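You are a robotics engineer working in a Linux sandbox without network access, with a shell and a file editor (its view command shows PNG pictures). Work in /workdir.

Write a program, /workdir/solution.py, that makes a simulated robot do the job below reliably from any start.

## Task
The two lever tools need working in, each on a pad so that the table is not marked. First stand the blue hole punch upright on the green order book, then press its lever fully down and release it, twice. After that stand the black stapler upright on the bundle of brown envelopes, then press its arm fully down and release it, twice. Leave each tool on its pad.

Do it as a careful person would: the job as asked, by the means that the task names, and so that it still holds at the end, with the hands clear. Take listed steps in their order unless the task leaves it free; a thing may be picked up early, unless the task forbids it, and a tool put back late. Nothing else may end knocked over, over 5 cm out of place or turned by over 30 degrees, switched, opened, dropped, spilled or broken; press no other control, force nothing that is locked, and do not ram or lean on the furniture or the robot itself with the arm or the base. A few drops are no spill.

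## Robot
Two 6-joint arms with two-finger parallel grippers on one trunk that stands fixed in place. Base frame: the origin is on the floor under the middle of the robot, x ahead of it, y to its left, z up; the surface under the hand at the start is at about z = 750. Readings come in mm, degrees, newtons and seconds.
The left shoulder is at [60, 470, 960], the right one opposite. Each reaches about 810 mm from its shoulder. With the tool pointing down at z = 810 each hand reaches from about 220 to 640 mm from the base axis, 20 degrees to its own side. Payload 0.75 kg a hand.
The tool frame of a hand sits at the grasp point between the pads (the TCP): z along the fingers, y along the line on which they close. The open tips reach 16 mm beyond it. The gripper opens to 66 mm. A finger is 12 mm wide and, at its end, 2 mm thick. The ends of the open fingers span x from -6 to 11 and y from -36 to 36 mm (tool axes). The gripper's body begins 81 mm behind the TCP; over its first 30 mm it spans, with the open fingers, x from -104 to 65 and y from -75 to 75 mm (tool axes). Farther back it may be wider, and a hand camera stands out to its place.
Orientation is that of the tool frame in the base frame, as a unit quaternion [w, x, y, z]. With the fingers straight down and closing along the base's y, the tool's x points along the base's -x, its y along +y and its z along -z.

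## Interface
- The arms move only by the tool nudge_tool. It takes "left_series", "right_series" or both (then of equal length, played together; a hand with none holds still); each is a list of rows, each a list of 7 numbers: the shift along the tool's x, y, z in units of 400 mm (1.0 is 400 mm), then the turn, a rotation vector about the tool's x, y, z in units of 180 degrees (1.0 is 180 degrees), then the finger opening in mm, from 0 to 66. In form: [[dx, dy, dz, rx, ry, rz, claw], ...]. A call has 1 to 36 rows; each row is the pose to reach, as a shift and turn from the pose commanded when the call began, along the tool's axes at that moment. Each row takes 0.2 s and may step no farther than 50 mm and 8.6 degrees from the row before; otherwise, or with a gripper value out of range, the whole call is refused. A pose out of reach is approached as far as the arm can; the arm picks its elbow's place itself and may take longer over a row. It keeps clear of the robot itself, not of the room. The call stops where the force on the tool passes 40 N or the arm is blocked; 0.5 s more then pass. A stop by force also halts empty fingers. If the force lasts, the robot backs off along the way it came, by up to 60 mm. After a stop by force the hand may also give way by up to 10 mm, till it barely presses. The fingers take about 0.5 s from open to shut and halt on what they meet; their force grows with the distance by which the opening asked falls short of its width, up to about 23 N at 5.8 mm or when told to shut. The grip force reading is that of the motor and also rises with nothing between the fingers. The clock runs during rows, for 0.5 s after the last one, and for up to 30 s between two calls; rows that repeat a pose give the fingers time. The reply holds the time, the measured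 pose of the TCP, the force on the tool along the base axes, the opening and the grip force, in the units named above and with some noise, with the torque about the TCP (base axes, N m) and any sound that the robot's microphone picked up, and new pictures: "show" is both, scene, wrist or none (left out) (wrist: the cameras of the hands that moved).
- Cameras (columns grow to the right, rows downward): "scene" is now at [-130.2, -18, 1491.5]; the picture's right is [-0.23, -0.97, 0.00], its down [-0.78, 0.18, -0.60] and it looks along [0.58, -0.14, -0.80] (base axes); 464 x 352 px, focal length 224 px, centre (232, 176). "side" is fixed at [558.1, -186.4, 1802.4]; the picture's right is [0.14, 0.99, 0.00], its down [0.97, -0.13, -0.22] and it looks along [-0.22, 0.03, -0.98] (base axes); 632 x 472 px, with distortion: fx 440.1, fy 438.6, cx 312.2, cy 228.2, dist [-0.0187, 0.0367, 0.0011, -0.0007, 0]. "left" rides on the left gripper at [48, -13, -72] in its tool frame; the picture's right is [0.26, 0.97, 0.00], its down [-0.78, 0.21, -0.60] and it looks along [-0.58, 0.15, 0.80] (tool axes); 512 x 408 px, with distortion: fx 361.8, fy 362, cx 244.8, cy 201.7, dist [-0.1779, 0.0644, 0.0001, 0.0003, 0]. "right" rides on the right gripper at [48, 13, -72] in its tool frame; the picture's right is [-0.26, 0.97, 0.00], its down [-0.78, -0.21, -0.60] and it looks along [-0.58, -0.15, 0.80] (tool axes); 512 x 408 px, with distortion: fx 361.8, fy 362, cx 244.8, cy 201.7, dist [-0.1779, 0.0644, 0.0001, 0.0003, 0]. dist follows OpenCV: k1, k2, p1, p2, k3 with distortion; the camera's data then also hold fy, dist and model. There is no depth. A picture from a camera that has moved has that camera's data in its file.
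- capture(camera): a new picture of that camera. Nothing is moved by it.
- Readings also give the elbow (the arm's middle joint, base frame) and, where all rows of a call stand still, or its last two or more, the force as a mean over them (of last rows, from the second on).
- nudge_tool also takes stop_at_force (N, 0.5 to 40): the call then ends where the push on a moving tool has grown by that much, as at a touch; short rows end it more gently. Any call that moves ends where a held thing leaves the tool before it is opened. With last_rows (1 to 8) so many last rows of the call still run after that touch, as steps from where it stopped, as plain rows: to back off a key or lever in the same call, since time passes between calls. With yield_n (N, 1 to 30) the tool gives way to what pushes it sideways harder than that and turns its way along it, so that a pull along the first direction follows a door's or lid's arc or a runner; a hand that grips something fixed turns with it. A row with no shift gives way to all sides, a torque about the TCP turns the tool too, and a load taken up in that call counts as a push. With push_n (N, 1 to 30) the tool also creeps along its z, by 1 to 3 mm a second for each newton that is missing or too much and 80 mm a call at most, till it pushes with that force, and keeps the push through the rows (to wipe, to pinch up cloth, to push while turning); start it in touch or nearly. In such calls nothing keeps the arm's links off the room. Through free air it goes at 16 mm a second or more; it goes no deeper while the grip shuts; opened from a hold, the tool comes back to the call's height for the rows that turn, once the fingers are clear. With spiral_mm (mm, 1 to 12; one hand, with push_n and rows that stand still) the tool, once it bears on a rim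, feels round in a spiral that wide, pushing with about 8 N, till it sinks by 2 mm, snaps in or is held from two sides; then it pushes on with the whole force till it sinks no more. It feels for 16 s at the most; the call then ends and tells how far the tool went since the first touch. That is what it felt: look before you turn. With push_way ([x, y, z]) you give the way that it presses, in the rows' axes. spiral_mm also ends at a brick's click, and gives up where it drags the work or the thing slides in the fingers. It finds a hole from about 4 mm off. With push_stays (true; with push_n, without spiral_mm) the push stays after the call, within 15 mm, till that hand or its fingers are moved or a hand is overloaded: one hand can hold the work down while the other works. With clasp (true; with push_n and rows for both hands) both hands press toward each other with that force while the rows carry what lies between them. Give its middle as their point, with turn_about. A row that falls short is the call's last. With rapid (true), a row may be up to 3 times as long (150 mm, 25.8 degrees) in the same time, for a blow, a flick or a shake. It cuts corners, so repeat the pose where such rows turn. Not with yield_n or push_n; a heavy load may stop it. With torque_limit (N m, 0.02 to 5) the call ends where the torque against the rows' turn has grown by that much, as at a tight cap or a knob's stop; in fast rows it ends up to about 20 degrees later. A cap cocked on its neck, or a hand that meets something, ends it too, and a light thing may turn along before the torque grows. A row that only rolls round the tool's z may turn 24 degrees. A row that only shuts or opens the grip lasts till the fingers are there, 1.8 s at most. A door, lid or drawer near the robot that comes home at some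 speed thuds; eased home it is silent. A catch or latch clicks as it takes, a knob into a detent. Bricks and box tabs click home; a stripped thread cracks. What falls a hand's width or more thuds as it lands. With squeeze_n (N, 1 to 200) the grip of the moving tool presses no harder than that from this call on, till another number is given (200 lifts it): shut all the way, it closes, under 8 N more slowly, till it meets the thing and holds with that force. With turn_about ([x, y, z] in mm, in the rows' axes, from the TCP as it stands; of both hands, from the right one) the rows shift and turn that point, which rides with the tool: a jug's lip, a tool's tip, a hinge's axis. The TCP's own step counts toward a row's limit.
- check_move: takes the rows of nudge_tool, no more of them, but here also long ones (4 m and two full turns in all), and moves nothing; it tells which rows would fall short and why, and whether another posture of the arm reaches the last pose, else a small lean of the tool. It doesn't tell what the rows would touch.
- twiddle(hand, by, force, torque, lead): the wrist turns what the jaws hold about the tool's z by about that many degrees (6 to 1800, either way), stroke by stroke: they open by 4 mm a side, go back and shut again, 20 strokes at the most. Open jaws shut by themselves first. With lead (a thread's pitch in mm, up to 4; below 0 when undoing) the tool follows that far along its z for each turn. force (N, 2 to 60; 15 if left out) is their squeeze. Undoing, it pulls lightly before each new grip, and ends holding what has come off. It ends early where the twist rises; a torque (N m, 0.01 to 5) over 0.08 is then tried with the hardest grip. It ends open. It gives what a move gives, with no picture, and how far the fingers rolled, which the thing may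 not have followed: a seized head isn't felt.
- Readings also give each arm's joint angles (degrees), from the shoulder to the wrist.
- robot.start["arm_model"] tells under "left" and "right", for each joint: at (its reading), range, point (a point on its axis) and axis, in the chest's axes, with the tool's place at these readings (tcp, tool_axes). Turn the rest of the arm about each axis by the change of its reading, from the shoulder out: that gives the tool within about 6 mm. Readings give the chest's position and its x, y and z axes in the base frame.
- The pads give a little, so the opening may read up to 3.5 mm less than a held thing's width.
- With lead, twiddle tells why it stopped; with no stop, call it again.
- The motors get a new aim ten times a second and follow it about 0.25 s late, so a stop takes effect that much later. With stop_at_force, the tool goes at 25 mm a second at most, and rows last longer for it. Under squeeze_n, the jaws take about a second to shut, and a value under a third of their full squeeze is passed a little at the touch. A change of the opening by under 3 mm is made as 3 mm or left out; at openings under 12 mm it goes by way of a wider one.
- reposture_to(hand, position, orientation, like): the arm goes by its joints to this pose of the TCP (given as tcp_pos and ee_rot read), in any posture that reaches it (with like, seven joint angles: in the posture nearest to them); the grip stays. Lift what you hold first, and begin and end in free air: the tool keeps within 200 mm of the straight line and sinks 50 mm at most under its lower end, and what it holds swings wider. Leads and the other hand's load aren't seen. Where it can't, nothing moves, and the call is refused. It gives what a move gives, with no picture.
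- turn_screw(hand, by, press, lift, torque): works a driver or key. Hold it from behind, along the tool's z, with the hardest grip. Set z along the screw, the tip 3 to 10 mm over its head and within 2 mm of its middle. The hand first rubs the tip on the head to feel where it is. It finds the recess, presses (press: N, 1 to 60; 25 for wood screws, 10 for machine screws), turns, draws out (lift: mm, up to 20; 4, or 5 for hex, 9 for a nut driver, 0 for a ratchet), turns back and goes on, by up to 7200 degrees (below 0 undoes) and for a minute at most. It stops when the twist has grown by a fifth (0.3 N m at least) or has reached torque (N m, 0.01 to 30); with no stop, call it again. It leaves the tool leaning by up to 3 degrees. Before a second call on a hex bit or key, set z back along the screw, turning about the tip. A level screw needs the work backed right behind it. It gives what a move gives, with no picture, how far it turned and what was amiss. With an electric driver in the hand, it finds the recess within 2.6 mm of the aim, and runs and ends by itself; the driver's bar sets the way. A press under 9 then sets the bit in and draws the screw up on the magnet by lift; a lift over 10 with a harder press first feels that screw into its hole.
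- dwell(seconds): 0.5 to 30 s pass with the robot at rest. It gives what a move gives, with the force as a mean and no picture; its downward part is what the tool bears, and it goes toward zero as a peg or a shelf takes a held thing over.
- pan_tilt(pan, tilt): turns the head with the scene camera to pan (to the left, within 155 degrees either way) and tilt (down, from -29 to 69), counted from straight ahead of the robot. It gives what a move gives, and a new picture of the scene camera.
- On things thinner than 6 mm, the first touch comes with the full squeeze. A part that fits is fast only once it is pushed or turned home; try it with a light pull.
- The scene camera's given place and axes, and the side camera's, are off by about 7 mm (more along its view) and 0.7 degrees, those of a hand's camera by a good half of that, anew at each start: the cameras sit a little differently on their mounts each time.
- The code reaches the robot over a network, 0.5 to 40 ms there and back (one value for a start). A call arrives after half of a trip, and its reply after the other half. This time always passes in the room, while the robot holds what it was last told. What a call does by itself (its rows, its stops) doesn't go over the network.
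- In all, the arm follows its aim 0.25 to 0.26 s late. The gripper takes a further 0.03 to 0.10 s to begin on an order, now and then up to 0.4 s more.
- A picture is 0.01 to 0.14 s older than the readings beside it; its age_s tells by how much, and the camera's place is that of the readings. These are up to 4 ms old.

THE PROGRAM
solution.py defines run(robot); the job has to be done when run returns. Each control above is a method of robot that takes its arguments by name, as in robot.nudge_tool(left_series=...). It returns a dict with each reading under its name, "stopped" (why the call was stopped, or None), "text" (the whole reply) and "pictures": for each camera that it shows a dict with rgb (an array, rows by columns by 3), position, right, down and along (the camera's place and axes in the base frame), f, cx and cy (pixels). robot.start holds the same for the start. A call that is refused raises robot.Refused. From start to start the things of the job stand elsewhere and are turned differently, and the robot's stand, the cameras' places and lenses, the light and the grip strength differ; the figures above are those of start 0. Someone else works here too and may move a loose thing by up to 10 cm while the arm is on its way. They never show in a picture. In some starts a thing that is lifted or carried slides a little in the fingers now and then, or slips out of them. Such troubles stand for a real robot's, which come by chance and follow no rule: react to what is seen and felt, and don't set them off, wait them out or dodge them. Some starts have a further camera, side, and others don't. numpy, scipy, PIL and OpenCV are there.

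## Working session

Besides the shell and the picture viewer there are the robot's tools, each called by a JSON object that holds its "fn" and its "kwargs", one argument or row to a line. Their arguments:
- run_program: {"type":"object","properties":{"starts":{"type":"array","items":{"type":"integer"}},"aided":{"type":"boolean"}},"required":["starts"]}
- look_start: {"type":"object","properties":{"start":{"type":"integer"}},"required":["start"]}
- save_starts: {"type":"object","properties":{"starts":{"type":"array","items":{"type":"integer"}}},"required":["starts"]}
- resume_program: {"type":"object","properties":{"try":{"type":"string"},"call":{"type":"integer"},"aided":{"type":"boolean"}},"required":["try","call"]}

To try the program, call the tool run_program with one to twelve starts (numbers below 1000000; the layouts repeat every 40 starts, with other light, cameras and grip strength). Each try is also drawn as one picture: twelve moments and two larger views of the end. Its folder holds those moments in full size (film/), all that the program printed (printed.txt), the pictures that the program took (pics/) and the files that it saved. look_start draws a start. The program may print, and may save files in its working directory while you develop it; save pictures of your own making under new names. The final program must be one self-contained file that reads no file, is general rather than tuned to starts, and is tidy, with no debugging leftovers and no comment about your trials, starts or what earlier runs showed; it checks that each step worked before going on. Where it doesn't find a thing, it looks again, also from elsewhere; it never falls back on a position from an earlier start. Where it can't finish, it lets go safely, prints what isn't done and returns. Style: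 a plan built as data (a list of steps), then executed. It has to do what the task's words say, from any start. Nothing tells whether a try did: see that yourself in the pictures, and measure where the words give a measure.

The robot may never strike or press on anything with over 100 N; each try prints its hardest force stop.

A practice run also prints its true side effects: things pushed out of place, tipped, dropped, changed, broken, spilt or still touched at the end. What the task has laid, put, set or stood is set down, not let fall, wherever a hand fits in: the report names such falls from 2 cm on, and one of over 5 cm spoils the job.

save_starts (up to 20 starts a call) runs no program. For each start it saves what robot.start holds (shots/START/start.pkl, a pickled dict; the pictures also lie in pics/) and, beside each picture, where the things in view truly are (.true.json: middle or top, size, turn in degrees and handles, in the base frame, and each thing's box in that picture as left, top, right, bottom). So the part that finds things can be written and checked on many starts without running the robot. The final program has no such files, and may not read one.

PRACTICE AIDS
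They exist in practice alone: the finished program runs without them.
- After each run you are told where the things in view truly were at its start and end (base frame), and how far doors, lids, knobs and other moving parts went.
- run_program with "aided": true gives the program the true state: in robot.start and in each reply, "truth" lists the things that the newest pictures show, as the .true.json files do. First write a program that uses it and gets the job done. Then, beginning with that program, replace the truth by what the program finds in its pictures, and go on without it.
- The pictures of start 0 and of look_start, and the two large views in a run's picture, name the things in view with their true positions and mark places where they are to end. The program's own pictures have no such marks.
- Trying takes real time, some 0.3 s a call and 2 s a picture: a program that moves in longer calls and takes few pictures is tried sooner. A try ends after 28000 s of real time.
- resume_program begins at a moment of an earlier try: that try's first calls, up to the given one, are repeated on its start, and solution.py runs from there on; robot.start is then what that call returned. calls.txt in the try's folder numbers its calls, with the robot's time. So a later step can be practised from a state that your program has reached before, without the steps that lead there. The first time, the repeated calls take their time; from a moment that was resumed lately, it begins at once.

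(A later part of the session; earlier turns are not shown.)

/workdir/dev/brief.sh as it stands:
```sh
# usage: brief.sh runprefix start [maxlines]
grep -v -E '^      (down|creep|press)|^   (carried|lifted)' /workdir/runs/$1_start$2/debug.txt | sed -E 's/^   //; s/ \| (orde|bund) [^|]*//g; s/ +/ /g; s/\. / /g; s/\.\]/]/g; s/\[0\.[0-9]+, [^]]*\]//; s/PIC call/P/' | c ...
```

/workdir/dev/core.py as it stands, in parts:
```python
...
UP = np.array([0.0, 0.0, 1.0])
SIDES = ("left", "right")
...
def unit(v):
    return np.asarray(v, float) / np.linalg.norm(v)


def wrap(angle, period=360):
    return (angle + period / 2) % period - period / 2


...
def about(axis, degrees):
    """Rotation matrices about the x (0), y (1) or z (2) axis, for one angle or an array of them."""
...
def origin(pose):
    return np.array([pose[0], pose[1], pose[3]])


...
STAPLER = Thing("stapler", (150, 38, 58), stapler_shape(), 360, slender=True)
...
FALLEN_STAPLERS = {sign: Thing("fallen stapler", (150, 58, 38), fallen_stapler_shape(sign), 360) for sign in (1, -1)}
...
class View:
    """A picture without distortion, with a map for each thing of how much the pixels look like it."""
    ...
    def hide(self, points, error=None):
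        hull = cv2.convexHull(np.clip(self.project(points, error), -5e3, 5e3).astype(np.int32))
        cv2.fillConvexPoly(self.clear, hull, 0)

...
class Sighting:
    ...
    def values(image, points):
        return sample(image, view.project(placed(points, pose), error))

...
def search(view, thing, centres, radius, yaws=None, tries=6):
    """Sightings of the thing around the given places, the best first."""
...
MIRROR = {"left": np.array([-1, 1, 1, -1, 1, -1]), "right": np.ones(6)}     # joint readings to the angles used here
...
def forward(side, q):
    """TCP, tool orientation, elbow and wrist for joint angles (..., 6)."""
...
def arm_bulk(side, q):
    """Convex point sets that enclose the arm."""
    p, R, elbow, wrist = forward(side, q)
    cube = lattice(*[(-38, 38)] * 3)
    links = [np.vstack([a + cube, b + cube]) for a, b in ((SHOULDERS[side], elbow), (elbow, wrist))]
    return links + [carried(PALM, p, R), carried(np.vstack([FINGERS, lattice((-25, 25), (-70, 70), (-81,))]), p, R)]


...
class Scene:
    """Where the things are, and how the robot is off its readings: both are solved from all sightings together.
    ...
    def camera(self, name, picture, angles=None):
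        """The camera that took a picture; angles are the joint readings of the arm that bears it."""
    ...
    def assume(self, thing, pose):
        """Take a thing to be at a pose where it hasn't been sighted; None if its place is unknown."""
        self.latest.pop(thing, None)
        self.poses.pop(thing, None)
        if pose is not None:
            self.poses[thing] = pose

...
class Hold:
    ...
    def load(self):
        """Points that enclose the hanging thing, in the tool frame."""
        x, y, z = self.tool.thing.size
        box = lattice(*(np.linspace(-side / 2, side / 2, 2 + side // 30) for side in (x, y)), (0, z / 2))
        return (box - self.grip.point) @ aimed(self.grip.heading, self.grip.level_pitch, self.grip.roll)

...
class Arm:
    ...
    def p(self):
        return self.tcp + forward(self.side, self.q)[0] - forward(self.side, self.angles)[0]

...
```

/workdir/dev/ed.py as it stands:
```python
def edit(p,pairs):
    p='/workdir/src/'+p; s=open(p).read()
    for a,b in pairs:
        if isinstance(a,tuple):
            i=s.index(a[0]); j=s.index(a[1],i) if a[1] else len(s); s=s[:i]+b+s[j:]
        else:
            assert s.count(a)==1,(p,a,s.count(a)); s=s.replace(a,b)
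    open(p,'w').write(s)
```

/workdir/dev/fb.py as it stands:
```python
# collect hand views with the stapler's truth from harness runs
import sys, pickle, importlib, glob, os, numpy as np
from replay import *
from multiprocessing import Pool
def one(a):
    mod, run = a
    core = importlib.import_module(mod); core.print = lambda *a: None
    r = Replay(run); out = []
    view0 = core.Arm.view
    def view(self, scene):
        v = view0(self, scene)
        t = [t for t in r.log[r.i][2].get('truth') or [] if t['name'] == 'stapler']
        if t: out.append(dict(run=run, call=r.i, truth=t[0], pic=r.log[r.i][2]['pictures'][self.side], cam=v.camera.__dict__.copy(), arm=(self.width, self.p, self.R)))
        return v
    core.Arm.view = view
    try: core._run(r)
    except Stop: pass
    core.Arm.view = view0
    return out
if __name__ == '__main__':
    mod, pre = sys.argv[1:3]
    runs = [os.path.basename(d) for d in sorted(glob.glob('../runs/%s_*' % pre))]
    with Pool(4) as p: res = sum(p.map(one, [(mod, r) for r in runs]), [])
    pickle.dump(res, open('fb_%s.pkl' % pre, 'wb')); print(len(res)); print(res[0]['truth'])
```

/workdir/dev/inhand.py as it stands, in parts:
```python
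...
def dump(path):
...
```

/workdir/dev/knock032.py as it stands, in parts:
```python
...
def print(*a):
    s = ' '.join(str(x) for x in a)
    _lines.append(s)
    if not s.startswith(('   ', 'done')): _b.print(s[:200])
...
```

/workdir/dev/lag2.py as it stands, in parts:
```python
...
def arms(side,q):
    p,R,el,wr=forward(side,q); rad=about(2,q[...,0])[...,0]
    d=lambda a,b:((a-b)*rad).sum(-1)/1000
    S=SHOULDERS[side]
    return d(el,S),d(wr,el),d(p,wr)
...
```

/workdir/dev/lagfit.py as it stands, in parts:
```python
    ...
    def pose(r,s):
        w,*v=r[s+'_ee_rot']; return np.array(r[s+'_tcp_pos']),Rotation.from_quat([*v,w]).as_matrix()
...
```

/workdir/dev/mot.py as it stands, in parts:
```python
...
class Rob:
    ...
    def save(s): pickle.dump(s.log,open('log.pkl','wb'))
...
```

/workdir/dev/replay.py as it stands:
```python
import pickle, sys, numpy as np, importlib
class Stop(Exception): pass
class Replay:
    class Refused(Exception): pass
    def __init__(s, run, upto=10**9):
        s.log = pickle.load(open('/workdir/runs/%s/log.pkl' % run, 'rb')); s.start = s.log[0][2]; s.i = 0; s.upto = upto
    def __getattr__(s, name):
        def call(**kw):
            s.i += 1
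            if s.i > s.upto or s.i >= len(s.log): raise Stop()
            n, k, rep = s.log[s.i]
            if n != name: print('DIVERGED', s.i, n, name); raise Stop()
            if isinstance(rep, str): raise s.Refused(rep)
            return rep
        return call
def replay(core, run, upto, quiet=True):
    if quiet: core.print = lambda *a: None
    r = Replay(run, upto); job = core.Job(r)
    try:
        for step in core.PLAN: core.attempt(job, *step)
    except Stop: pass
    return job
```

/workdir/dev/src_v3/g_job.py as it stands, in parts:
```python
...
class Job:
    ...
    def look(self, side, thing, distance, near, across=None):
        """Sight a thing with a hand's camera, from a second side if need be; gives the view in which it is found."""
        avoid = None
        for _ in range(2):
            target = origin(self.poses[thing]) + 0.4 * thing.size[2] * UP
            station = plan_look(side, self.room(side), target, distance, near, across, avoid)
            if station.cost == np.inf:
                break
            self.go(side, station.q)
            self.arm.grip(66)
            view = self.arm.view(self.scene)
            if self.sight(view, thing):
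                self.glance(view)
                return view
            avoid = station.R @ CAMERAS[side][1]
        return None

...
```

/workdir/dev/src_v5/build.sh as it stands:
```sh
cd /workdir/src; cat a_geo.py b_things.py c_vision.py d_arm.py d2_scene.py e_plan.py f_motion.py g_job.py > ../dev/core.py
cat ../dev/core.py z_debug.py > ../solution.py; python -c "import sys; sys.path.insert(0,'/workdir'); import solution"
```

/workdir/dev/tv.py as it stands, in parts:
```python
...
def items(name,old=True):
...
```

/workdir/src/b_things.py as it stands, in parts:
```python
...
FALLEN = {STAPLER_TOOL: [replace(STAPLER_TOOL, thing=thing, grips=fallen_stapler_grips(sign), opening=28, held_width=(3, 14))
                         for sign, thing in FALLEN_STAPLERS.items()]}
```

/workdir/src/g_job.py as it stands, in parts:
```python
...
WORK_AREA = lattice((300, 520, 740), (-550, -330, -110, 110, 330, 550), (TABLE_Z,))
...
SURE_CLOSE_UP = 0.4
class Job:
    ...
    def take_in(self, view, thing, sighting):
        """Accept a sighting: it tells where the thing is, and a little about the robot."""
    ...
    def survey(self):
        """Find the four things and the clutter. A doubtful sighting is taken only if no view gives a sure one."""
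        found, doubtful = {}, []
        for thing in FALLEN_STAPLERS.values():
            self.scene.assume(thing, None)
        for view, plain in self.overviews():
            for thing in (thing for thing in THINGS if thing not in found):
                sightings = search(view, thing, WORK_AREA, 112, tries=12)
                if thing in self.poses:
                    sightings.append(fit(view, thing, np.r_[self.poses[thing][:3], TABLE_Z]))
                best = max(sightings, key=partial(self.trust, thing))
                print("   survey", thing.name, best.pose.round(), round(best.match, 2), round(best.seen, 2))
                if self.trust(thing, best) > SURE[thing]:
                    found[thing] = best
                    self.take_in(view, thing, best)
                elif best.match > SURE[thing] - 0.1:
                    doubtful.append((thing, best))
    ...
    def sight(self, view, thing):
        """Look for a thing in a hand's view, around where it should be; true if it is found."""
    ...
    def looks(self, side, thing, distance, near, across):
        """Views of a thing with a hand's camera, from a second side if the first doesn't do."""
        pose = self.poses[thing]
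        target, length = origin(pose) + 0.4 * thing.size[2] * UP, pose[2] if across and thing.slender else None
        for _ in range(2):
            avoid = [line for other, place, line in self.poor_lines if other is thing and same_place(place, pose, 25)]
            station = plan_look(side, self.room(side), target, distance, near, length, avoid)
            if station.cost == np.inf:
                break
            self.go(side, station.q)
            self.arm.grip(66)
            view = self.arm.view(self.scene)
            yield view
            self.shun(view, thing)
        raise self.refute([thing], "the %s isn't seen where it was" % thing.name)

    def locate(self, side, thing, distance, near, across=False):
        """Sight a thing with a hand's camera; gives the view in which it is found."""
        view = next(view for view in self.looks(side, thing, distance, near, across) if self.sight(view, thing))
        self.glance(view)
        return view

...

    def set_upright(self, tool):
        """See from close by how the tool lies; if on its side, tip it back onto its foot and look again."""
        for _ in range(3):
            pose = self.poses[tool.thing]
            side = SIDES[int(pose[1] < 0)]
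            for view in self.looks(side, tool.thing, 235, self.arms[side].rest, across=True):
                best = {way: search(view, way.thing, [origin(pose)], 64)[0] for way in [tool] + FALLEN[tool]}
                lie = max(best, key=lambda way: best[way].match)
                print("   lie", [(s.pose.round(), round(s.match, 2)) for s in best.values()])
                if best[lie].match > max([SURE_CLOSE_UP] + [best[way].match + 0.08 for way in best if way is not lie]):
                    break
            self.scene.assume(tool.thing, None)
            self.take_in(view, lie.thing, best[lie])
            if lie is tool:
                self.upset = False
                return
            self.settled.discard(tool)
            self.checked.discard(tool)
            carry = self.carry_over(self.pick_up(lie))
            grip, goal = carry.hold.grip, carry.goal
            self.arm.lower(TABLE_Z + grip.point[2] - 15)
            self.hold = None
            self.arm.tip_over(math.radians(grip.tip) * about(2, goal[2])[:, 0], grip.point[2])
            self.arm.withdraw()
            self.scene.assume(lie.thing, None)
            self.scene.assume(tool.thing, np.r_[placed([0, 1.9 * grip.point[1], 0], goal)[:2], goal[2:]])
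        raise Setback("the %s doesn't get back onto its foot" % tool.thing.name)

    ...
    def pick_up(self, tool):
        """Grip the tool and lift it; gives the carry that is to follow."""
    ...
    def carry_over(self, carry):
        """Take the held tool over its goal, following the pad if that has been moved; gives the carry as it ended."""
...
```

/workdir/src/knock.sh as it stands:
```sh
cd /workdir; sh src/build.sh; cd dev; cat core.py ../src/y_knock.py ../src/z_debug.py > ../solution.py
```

```bash
cd /workdir/dev; cat > kb.sh <<'EOF'
sh brief.sh $1 $2 | sed -n '/setback/,$p' | grep -v -E '^(survey (hole|order|bund)|glance|pad|inspect|cpu|done)' | sed -E "s/hole [^|]*\| //; s/array//g; s/, 750//g; s/ 750\]/]/g; s/\.,/,/g; s/[()]//g; s/\['(left|right|scene)'\]/\1/; s/setback stand the stapler on the envelopes/SB/; s/(plan [a-z]+ [-0-9]+ [0-9]+ [-0-9]+ \[[^]]*\] [-0-9.]+).*/\1/" | cut -c1-125 | sed -n "${3:-1},${4:-40}p"
EOF
for s in 1121 1133; do echo == $s; sh kb.sh 032 $s 1 24; done; echo == 1142; sh kb.sh 032 1142 1 50
```

```text
== 1121
SB: knocked
P 60 108.8 scene stap 479,71,772 80 t73
survey stapler [498 75 80] 0.7 1.0
P 64 left stap 479,71,772 80 t73
lie [[501, 68, 81.], 0.6, [514, 56, 81.], 0.59, [504, 77, -82.], 0.36]
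P 67 left stap 479,71,772 80 t73
lie [[503, 27, 82.], 0.32, [511, 20, 81.], 0.4, [503, 20, 91.], 0.33]
SB: the stapler isn't seen where it was
P 72 147.9 scene stap 479,71,772 80 t73
survey stapler [497 75 80] 0.7 1.0
P 77 left stap 479,71,772 80 t73
lie [[501, 82, 90.], 0.38, [499, 75, 81.], 0.41, [501, 74, -98.], 0.43]
P 81 left stap 479,71,772 80 t73
lie [[531, 84, 80.], 0.33, [530, 91, 82.], 0.52, [524, 88, 91.], 0.43]
P 84 left stap 479,71,772 80 t73
look fallen stapler [507 60 80] 0.35  1.0
look fallen stapler [507 60 80] 0.35  1.0
P 88 left stap 479,71,772 80 t73
look fallen stapler [513 68 81] 0.63  1.0
P 92 left stap 479,71,772 80 t73
look fallen stapler [500 76 81] 0.46  0.94
plan left 180 78 0 [442 195 111] 4.4
P 99 left stap 474,168,769 58 t91
close 42 [-21 -12 -25] 0.0 0.31
== 1133
SB: knocked
P 67 105.6 scene stap 316,204,769 -109 t91
survey stapler [ 316 194 -107] 0.52 1.0
P 72 left stap 316,204,769 -109 t91
lie [[ 309, 188, -114.], 0.4, [316, 187, 54.], 0.43, [ 318, 189, -110.], 0.51]
P 75 left stap 316,204,769 -109 t91
lie [[ 317, 182, -115.], 0.4, [323, 183, 70.], 0.42, [ 316, 188, -110.], 0.47]
SB: the stapler isn't seen where it was
P 78 138.9 scene stap 316,204,769 -109 t91
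survey stapler [708 291 -2] 0.39 1.0
P 81 160.7 scene stap 316,204,769 -109 t91
survey stapler [ 323 192 -108] 0.6 1.0
P 82 167.9 scene stap 316,204,769 -109 t91
survey stapler [700 293 0] 0.33 1.0
P 83 174.7 scene stap 316,204,769 -109 t91
survey stapler [720 291 2] 0.39 1.0
P 90 left stap 316,204,769 -109 t91
survey stapler [724 357 75] 0.15 1.0
P 93 left stap 316,204,769 -109 t91
survey stapler [ 322 200 -111] 0.52 0.87
P 96 left stap 316,204,769 -109 t91
survey stapler [ 664 299 -176] 0.39 0.64
P 99 left stap 316,204,769 -109 t91
survey stapler [725 285 2] 0.31 1.0
== 1142
SB: knocked
P 51 91.1 scene stap 354,57,769 -30 t91
survey stapler [361 52 -38] 0.38 1.0
P 55 left stap 354,57,769 -30 t91
lie [[354, 54, -30.], 0.48, [355, 42, -30.], 0.49, [357, 43, 167.], 0.35]
P 58 left stap 354,57,769 -30 t91
lie [[363, 41, -24.], 0.36, [356, 46, -31.], 0.46, [353, 40, 149.], 0.44]
SB: the stapler isn't seen where it was
P 62 133.9 scene stap 354,57,769 -30 t91
survey stapler [741 257 3] 0.43 1.0
P 65 153.9 scene stap 354,57,769 -30 t91
survey stapler [622 326 85] 0.44 1.0
P 66 160.8 scene stap 354,57,769 -30 t91
survey stapler [ 723 -403 133] 0.34 1.0
P 67 166.5 scene stap 354,57,769 -30 t91
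survey stapler [736 258 2] 0.42 1.0
P 74 left stap 354,57,769 -30 t91
survey stapler [707 386 -4] 0.29 1.0
P 77 left stap 354,57,769 -30 t91
survey stapler [350 57 -29] 0.5 1.0
P 80 left stap 354,57,769 -30 t91
survey stapler [ 678 277 -177] 0.29 0.92
P 83 left stap 354,57,769 -30 t91
survey stapler [728 255 4] 0.33 1.0
P 89 right stap 354,57,769 -30 t91
survey stapler [ 702 -511 -153] 0.29 1.0
P 92 right stap 354,57,769 -30 t91
survey stapler [184 -8 86] 0.4 0.5
P 95 right stap 354,57,769 -30 t91
survey stapler [ 667 -476 -159] 0.26 1.0
P 98 right stap 354,57,769 -30 t91
survey stapler [ 703 -403 136] 0.23 0.48
P 104 left stap 354,57,769 -30 t91
lie [[682, 373, 171.], 0.28, [668, 283, 177.], 0.27, [ 668, 275, -175.], 0.24]
P 107 left stap 354,57,769 -30 t91
lie [[657, 266, 147.], 0.17, [ 660, 302, -178.], 0.29, [615, 325, 99.], 0.19]
SB: the stapler isn't seen where it was
P 113 304.9 scene stap 354,57,769 -30 t91
survey stapler [739 257 3] 0.44 1.0
P 116 327.2 scene stap 354,57,769 -30 t91
survey stapler [739 257 3] 0.41 1.0
P 117 334.7 scene stap 354,57,769 -30 t91
survey stapler [ 634 -366 -2] 0.33 1.0
P 118 339.6 scene stap 354,57,769 -30 t91
survey stapler [812 273 20] 0.43 1.0
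P 125 left stap 354,57,769 -30 t91
survey stapler [713 385 -6] 0.28 1.0
P 128 left stap 354,57,769 -30 t91
survey stapler [350 57 -29] 0.5 1.0
P 131 left stap 354,57,769 -30 t91
```

```bash
cd /workdir/dev; echo == 1136; sh kb.sh 032 1136 1 62;  echo == 1122; sh kb.sh 032 1122 1 26
```

```text
== 1136
SB: knocked
!! call 43 reposture_to 83.8 [] stopped left hand: the force on the tool passed its limit at 40 N the readings are from after
SB: stopped left hand: the force on the tool passed its limit at 40 N the readings are from after the sto
P 48 92.0 scene stap 348,70,769 161 t91
survey stapler [344 59 147] 0.32 1.0
P 51 116.8 scene stap 348,70,769 161 t91
survey stapler [349 60 150] 0.36 1.0
P 52 124.2 scene stap 348,70,769 161 t91
survey stapler [862 279 18] 0.38 1.0
P 53 131.5 scene stap 348,70,769 161 t91
survey stapler [790 265 5] 0.4 1.0
P 60 left stap 348,70,769 161 t91
survey stapler [ 723 280 -176] 0.35 0.75
P 63 left stap 348,70,769 161 t91
survey stapler [352 66 162] 0.44 1.0
P 66 left stap 348,70,769 161 t91
lie [[348, 66, 162.], 0.42, [343, 71, 156.], 0.29, [343, 55, 163.], 0.33]
P 69 left stap 348,70,769 161 t91
look bundle of envelopes [646 97 169] 0.72  0.77
P 72 left stap 348,70,769 161 t91
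look stapler [344 56 153] 0.4  0.79
plan left 180 47 0 [632 100 513 764] 1.7
P 79 left stap 348,70,769 161 t91
close 42 [-63 23 3] 0.02 0.04
P 84 left stap 348,70,769 161 t91
look stapler [343 57 154] 0.47  0.74
plan left 180 47 0 [631 100 512 764] 2.4
P 91 left stap 348,70,769 161 t91
close 42 [-57 24 3] 0.02 0.04
!! call 101 nudge_tool 204.0 ['heard: thud'] 
closed 7.3 [2.4 0.1 1.1]
SB: the fingers missed the stapler
P 108 215.1 scene stap 342,48,769 152 t91
survey stapler [337 45 147] 0.36 1.0
P 111 229.6 scene stap 342,48,769 152 t91
survey stapler [338 38 141] 0.37 1.0
P 119 left stap 342,48,769 152 t91
lie [[344, 46, 153.], 0.33, [349, 43, 145.], 0.32, [338, 34, 151.], 0.37]
P 122 left stap 342,48,769 152 t91
lie [[337, 28, 143.], 0.4, [326, 32, -30.], 0.38, [341, 37, 150.], 0.56]
P 125 left stap 342,48,769 152 t91
look fallen stapler [338 39 151] 0.49  1.0
P 128 left stap 342,48,769 152 t91
look fallen stapler [340 35 151] 0.73  0.98
plan left 180 88 0 [399 156 151] 1.1
P 135 left stap 342,48,769 152 t91
close 42 [-1 2 -0] 0.42 0.32
closed 7.3 [ 0.4 0.9 -1 ]
P 167 left stap 419,200,766 152 t0
lie [[421, 197, 152.], 0.54, [398, 200, -28.], 0.29, [446, 172, 151.], 0.25]
P 170 left stap 419,200,766 152 t0
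look stapler [421 196 152] 0.58  1.0
P 173 left stap 419,200,766 152 t0
look stapler [421 198 152] 0.82  0.92
plan left 180 40 0 [646 100 520 764] 0.2
P 180 left stap 419,200,766 152 t0
close 42 [ 1 -1 -1] 0.34 0.39
closed 35.1 [0.6 0.2 0.2]
!! call 192 nudge_tool 334.2 [] stopped in row 7 left hand: the held thing left the tool; the commanded pose is now the measu
SB: stopped in row 7 left hand: the held thing left the tool; the commanded pose is now the measured one
P 197 343.4 scene stap 456,186,766 154 t0
survey stapler [457 186 153] 0.75 1.0
== 1122
SB: knocked
P 69 124.2 scene stap 429,218,769 -73 t91
survey stapler [426 212 -74] 0.81 1.0
P 73 left stap 429,218,769 -73 t91
lie [[426, 214, -74.], 0.5, [428, 218, -82.], 0.38, [435, 217, -73.], 0.63]
P 76 left stap 429,218,769 -73 t91
look fallen stapler [436 218 -73] 0.57  1.0
P 79 left stap 429,218,769 -73 t91
look fallen stapler [433 215 -74] 0.65  1.0
plan left 0 88 0 [433 216 -74] -0.9
P 86 left stap 429,218,769 -73 t91
close 42 [ 2 -2 -0] 0.54 0.42
closed 7.5 [-2 -0.4 -0.6]
!! call 97 nudge_tool 172.0 [] stopped in row 4 left hand: the held thing left the tool; the commanded pose is now the measur
SB: stopped in row 4 left hand: the held thing left the tool; the commanded pose is now the measured one
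P 102 180.2 scene stap 427,218,769 -76 t91
survey stapler [424 212 -76] 0.8 1.0
P 107 left stap 427,218,769 -76 t91
lie [[422, 208, -79.], 0.5, [422, 220, -86.], 0.4, [429, 216, -77.], 0.62]
P 110 left stap 427,218,769 -76 t91
look fallen stapler [429 218 -77] 0.74  0.95
plan left 180 88 180 [430 217 -77] -0.9
P 117 left stap 427,218,769 -76 t91
close 42 [ 3 -3 -0] 0.5 0.43
closed 7.5 [-1.3 1.8 -2 ]
P 147 left stap 390,211,766 -73 t0
```

```bash
cd /workdir/dev; python - <<'EOF'
import pickle, numpy as np, cv2
from PIL import Image
ims=[]
for row in (((1142,55),(1142,58),(1136,66)),((1133,72),(1133,75),(1136,119))):
    r=[]
    for s,c in row:
        log=pickle.load(open(f'../runs/032_start{s}/log.pkl','rb'))
        r.append(list(log[c][2]['pictures'].values())[0]['rgb'][40:350, 60:460])
    ims.append(np.hstack(r))
Image.fromarray(np.vstack(ims)).save('m.png')
EOF
```

```text
(no output)
```

View /workdir/dev/m.png

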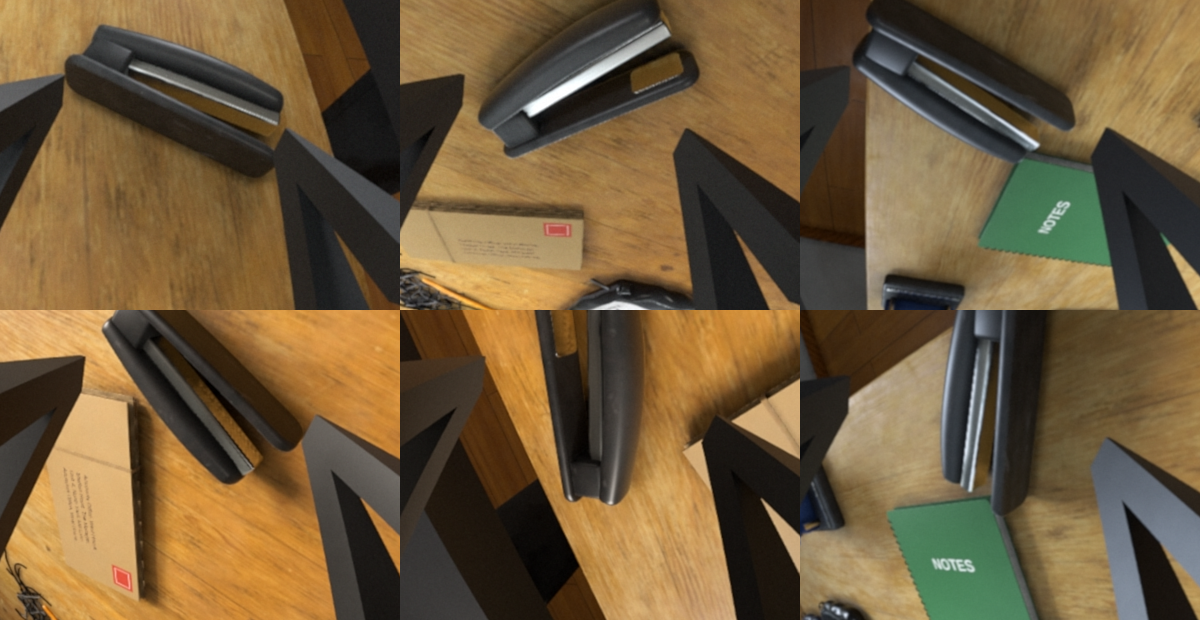

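```bash
cd /workdir/dev; sed -i 's/Pool(4)/Pool(2)/' fb.py; OMP_NUM_THREADS=1 timeout 560 python fb.py knock032 032
```

```text
DIVERGED 51 nudge_tool pan_tilt
DIVERGED 35 nudge_tool pan_tilt
DIVERGED 34 nudge_tool pan_tilt
DIVERGED 35 nudge_tool pan_tilt
DIVERGED 48 nudge_tool reposture_to
DIVERGED 51 nudge_tool pan_tilt
DIVERGED 40 nudge_tool reposture_to
DIVERGED 35 nudge_tool pan_tilt
74
{'name': 'stapler', 'centre': [455.0, 76.0, 766.0], 'size': [150.0, 38.0, 32.0], 'yaw': 79.0, 'tilt': 0, 'foot_top_z': [750.0, 782.0]}
```

```bash
cd /workdir/dev; cat > fb3.py <<'EOF'
import sys, pickle, numpy as np, core, types, glob
from core import *
from multiprocessing import Pool
def one(d):
    log = pickle.load(open(d + '/log.pkl', 'rb')); out = []; last = None
    for i, (name, kw, rep) in enumerate(log):
        if name != 'capture' or isinstance(rep, str): continue
        side = kw['camera']; t = [t for t in rep.get('truth') or [] if t['name'] == 'stapler']
        if not t: continue
        t = t[0]; prev = log[i - 1][2]
        if t['tilt'] < 60 and i % 2: continue
        ang = np.delete(prev[side + "_joint angles"], 2) * MIRROR[side]
        pic = rep['pictures'][side]; cam = Scene().camera(side, pic, ang)
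        z = 764 if t['centre'][2] > 777 else 750
        c = np.r_[t['centre'][:2], z]; line = unit(c + 20 * UP - cam.eye); dist = np.linalg.norm(cam.eye - c)
        if not 190 < dist < 370 or line @ cam.axes[:, 2] < 0.93: continue
        v = View(pic, lambda: cam, types.SimpleNamespace(width=prev[side + '_gripper_width'], p=np.array(prev[side + '_tcp_pos']), R=forward(side, ang)[1]))
        ms = [search(v, th, [c], 64)[0] for th in [STAPLER, *FALLEN_STAPLERS.values()]]
        out.append((d[-4:], i, t['tilt'], dist, abs(line @ about(2, t['yaw'])[:, 1]), [m.match for m in ms], [wrap(m.pose[2] - t['yaw']) for m in ms]))
    return out
if __name__ == '__main__':
    with Pool(2) as p: res = sum(p.map(one, sorted(glob.glob('../runs/031_*') + glob.glob('../runs/032_*'))), [])
    pickle.dump(res, open('fb3.pkl', 'wb'))
    for fallen in (0, 1):
        for lo, hi in ((0, .12), (.12, .25), (.25, .4), (.4, 1)):
            for d0, d1 in ((190, 275), (275, 370)):
                rs = [r for r in res if (r[2] > 60) == fallen and lo <= r[4] < hi and d0 <= r[3] < d1]
                if not rs: continue
                m = np.array([r[5] for r in rs]); f = m[:, 1:].max(1)
                margin = (f - np.maximum(m[:, 0], m[:, 1:].min(1))) if fallen else m[:, 0] - f
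                print('fallen' if fallen else 'upright', lo, hi, d0, len(rs), 'best %.2f' % np.median(f if fallen else m[:, 0]), 'margin', np.sort(margin).round(2)[:8], 'med %.2f' % np.median(margin))
EOF
OMP_NUM_THREADS=1 timeout 570 python fb3.py
```

```text
upright 0 0.12 190 4 best 0.68 margin [0.18 0.38 0.39 0.44] med 0.38
upright 0 0.12 275 1 best 0.29 margin [0.07] med 0.07
upright 0.12 0.25 190 5 best 0.79 margin [0.3  0.36 0.41 0.41 0.43] med 0.41
upright 0.25 0.4 190 1 best 0.60 margin [0.21] med 0.21
upright 0.4 1 190 9 best 0.74 margin [0.06 0.07 0.1  0.11 0.14 0.18 0.2  0.21] med 0.14
upright 0.4 1 275 25 best 0.77 margin [0.08 0.1  0.1  0.13 0.14 0.14 0.16 0.16] med 0.18
fallen 0 0.12 190 8 best 0.69 margin [0.1  0.24 0.24 0.26 0.27 0.28 0.32 0.33] med 0.27
fallen 0 0.12 275 2 best 0.56 margin [0.14 0.16] med 0.15
fallen 0.12 0.25 190 6 best 0.70 margin [0.06 0.24 0.25 0.28 0.29 0.32] med 0.27
fallen 0.12 0.25 275 4 best 0.59 margin [0.07 0.11 0.14 0.19] med 0.13
fallen 0.25 0.4 190 3 best 0.56 margin [0.07 0.1  0.24] med 0.10
fallen 0.25 0.4 275 5 best 0.54 margin [-0.21 -0.09  0.01  0.12  0.14] med 0.01
fallen 0.4 1 190 19 best 0.50 margin [-0.04 -0.02  0.    0.01  0.01  0.03  0.04  0.06] med 0.07
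fallen 0.4 1 275 7 best 0.54 margin [0.02 0.06 0.07 0.09 0.09 0.2  0.26] med 0.09
```

```bash
cd /workdir/dev; python - <<'EOF'
from ed import edit
edit('g_job.py', [
('''                sightings = search(view, thing, WORK_AREA, 112, tries=12)
''', '''                shapes = [thing] + list(FALLEN_STAPLERS.values()) * (self.upset and thing is STAPLER)
                sightings = [sighting for shape in shapes for sighting in search(view, shape, WORK_AREA, 112, tries=12)]
'''),
('''        """Views of a thing with a hand's camera, from a second side if the first doesn't do."""
        pose = self.poses[thing]
        target, length = origin(pose) + 0.4 * thing.size[2] * UP, pose[2] if across and thing.slender else None
''', '''        """Views of a thing with a hand's camera, from a second side if the first doesn't do."""
        pose = self.poses[thing]
        target = origin(pose) + 0.4 * thing.size[2] * UP
'''),
("distance, near, length, avoid)", "distance, near, across, avoid)"),
('''        view = next(view for view in self.looks(side, thing, distance, near, across) if self.sight(view, thing))
''', '''        heading = self.poses[thing][2] if across and thing.slender else None
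        view = next(view for view in self.looks(side, thing, distance, near, heading) if self.sight(view, thing))
'''),
(('    def set_upright(self, tool):', '            self.settled.discard(tool)\n            self.checked.discard(tool)\n            carry = self.carry_over(self.pick_up(lie))'),
'''    def find_lie(self, tool):
        """See along the tool whether it stands or has fallen; gives the tool as it has to be handled then."""
        pose, matches = self.poses[tool.thing], Counter()
        side = SIDES[int(pose[1] < 0)]
        for again, view in enumerate(self.looks(side, tool.thing, 235, self.arms[side].rest, pose[2] + 90)):
            best = {way: search(view, way.thing, [origin(pose)], 64)[0] for way in [tool] + FALLEN[tool]}
            print("   lie", [(s.pose.round(), round(s.match, 2)) for s in best.values()])
            matches.update({way: sighting.match for way, sighting in best.items()})
            (lie, most), (_, less) = matches.most_common(2)
            if best[lie].match > SURE_CLOSE_UP and (again or most > max(less, SURE_CLOSE_UP) + 0.1):
                if lie is not tool:
                    self.scene.assume(tool.thing, None)
                    self.take_in(view, lie.thing, best[lie])
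                return lie

    def set_upright(self, tool):
        """If the tool lies on its side, take it to a free place and tip it back onto its foot."""
        for _ in range(3):
            lie = self.find_lie(tool)
            if lie is tool:
                self.upset = False
                return
'''),
])
EOF
sh ../src/knock.sh; cd ..; python -c "import solution" && echo ok; sed -n '/def set_upright/,/def choose_carry/p' src/g_job.py
```

```text
ok
    def set_upright(self, tool):
        """If the tool lies on its side, take it to a free place and tip it back onto its foot."""
        for _ in range(3):
            lie = self.find_lie(tool)
            if lie is tool:
                self.upset = False
                return
            self.settled.discard(tool)
            self.checked.discard(tool)
            carry = self.carry_over(self.pick_up(lie))
            grip, goal = carry.hold.grip, carry.goal
            self.arm.lower(TABLE_Z + grip.point[2] - 15)
            self.hold = None
            self.arm.tip_over(math.radians(grip.tip) * about(2, goal[2])[:, 0], grip.point[2])
            self.arm.withdraw()
            self.scene.assume(lie.thing, None)
            self.scene.assume(tool.thing, np.r_[placed([0, 1.9 * grip.point[1], 0], goal)[:2], goal[2:]])
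        raise Setback("the %s doesn't get back onto its foot" % tool.thing.name)

    def choose_carry(self, tool, favourite=None):
```

```bash
cd /workdir/dev; cat > fb4.py <<'EOF'
import sys, pickle, numpy as np, core, types, glob
from core import *
from multiprocessing import Pool
def one(a):
    d, fallen = a
    log = pickle.load(open(d + '/log.pkl', 'rb')); out = []
    for i, (name, kw, rep) in enumerate(log):
        if name != 'pan_tilt' or kw != dict(pan=0, tilt=45): continue
        t = [t for t in rep.get('truth') or [] if t['name'] == 'stapler']
        if not t or (t[0]['tilt'] > 60) != fallen: continue
        t = t[0]; pic = rep['pictures']['scene']
        v = View(pic, partial(Scene().camera, 'scene', pic))
        for side in SIDES:
            for solid in arm_bulk(side, np.delete(rep[side + "_joint angles"], 2) * MIRROR[side]): v.hide(solid)
        row = []
        for th in [STAPLER, *FALLEN_STAPLERS.values()]:
            ss = search(v, th, WORK_AREA, 112, tries=12)
            near = [math.dist(s.pose[:2], t['centre'][:2]) < 45 for s in ss]
            row.append((max([s.match for s, n in zip(ss, near) if n], default=0), max([s.match for s, n in zip(ss, near) if not n], default=0)))
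        r = np.array(row)
        return '%s t%d up %.2f fallen %.2f | false up %.2f fallen %.2f' % (d[-4:], t['tilt'], r[0, 0], r[1:, 0].max(), r[0, 1], r[1:, 1].max())
if __name__ == '__main__':
    ds = sorted(glob.glob('../runs/031_*') + glob.glob('../runs/032_*'))
    with Pool(2) as p: print('\n'.join(filter(None, p.map(one, [(d, f) for f in (True, False) for d in ds]))))
EOF
OMP_NUM_THREADS=1 timeout 570 python fb4.py
```

```text
1123 t91 up 0.52 fallen 0.68 | false up 0.39 fallen 0.64
1127 t91 up 0.64 fallen 0.76 | false up 0.42 fallen 0.46
1131 t91 up 0.61 fallen 0.68 | false up 0.43 fallen 0.41
1134 t91 up 0.65 fallen 0.76 | false up 0.39 fallen 0.42
1121 t73 up 0.70 fallen 0.75 | false up 0.39 fallen 0.45
1122 t91 up 0.81 fallen 0.79 | false up 0.47 fallen 0.51
1125 t91 up 0.75 fallen 0.77 | false up 0.44 fallen 0.44
1130 t91 up 0.50 fallen 0.76 | false up 0.45 fallen 0.51
1133 t91 up 0.52 fallen 0.72 | false up 0.39 fallen 0.52
1136 t91 up 0.29 fallen 0.53 | false up 0.38 fallen 0.44
1142 t91 up 0.44 fallen 0.67 | false up 0.43 fallen 0.46
1146 t91 up 0.66 fallen 0.75 | false up 0.46 fallen 0.51
1123 t0 up 0.75 fallen 0.56 | false up 0.39 fallen 0.64
1127 t0 up 0.83 fallen 0.54 | false up 0.49 fallen 0.52
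1131 t0 up 0.80 fallen 0.69 | false up 0.42 fallen 0.42
1134 t0 up 0.82 fallen 0.51 | false up 0.39 fallen 0.43
1121 t0 up 0.85 fallen 0.72 | false up 0.39 fallen 0.45
1122 t0 up 0.86 fallen 0.73 | false up 0.47 fallen 0.52
1125 t0 up 0.84 fallen 0.64 | false up 0.43 fallen 0.43
1128 t0 up 0.85 fallen 0.57 | false up 0.44 fallen 0.44
1130 t0 up 0.78 fallen 0.50 | false up 0.44 fallen 0.50
1133 t0 up 0.86 fallen 0.53 | false up 0.39 fallen 0.57
1136 t0 up 0.66 fallen 0.43 | false up 0.41 fallen 0.45
1139 t0 up 0.84 fallen 0.64 | false up 0.34 fallen 0.41
1142 t0 up 0.73 fallen 0.46 | false up 0.44 fallen 0.45
1146 t0 up 0.84 fallen 0.66 | false up 0.48 fallen 0.48
```

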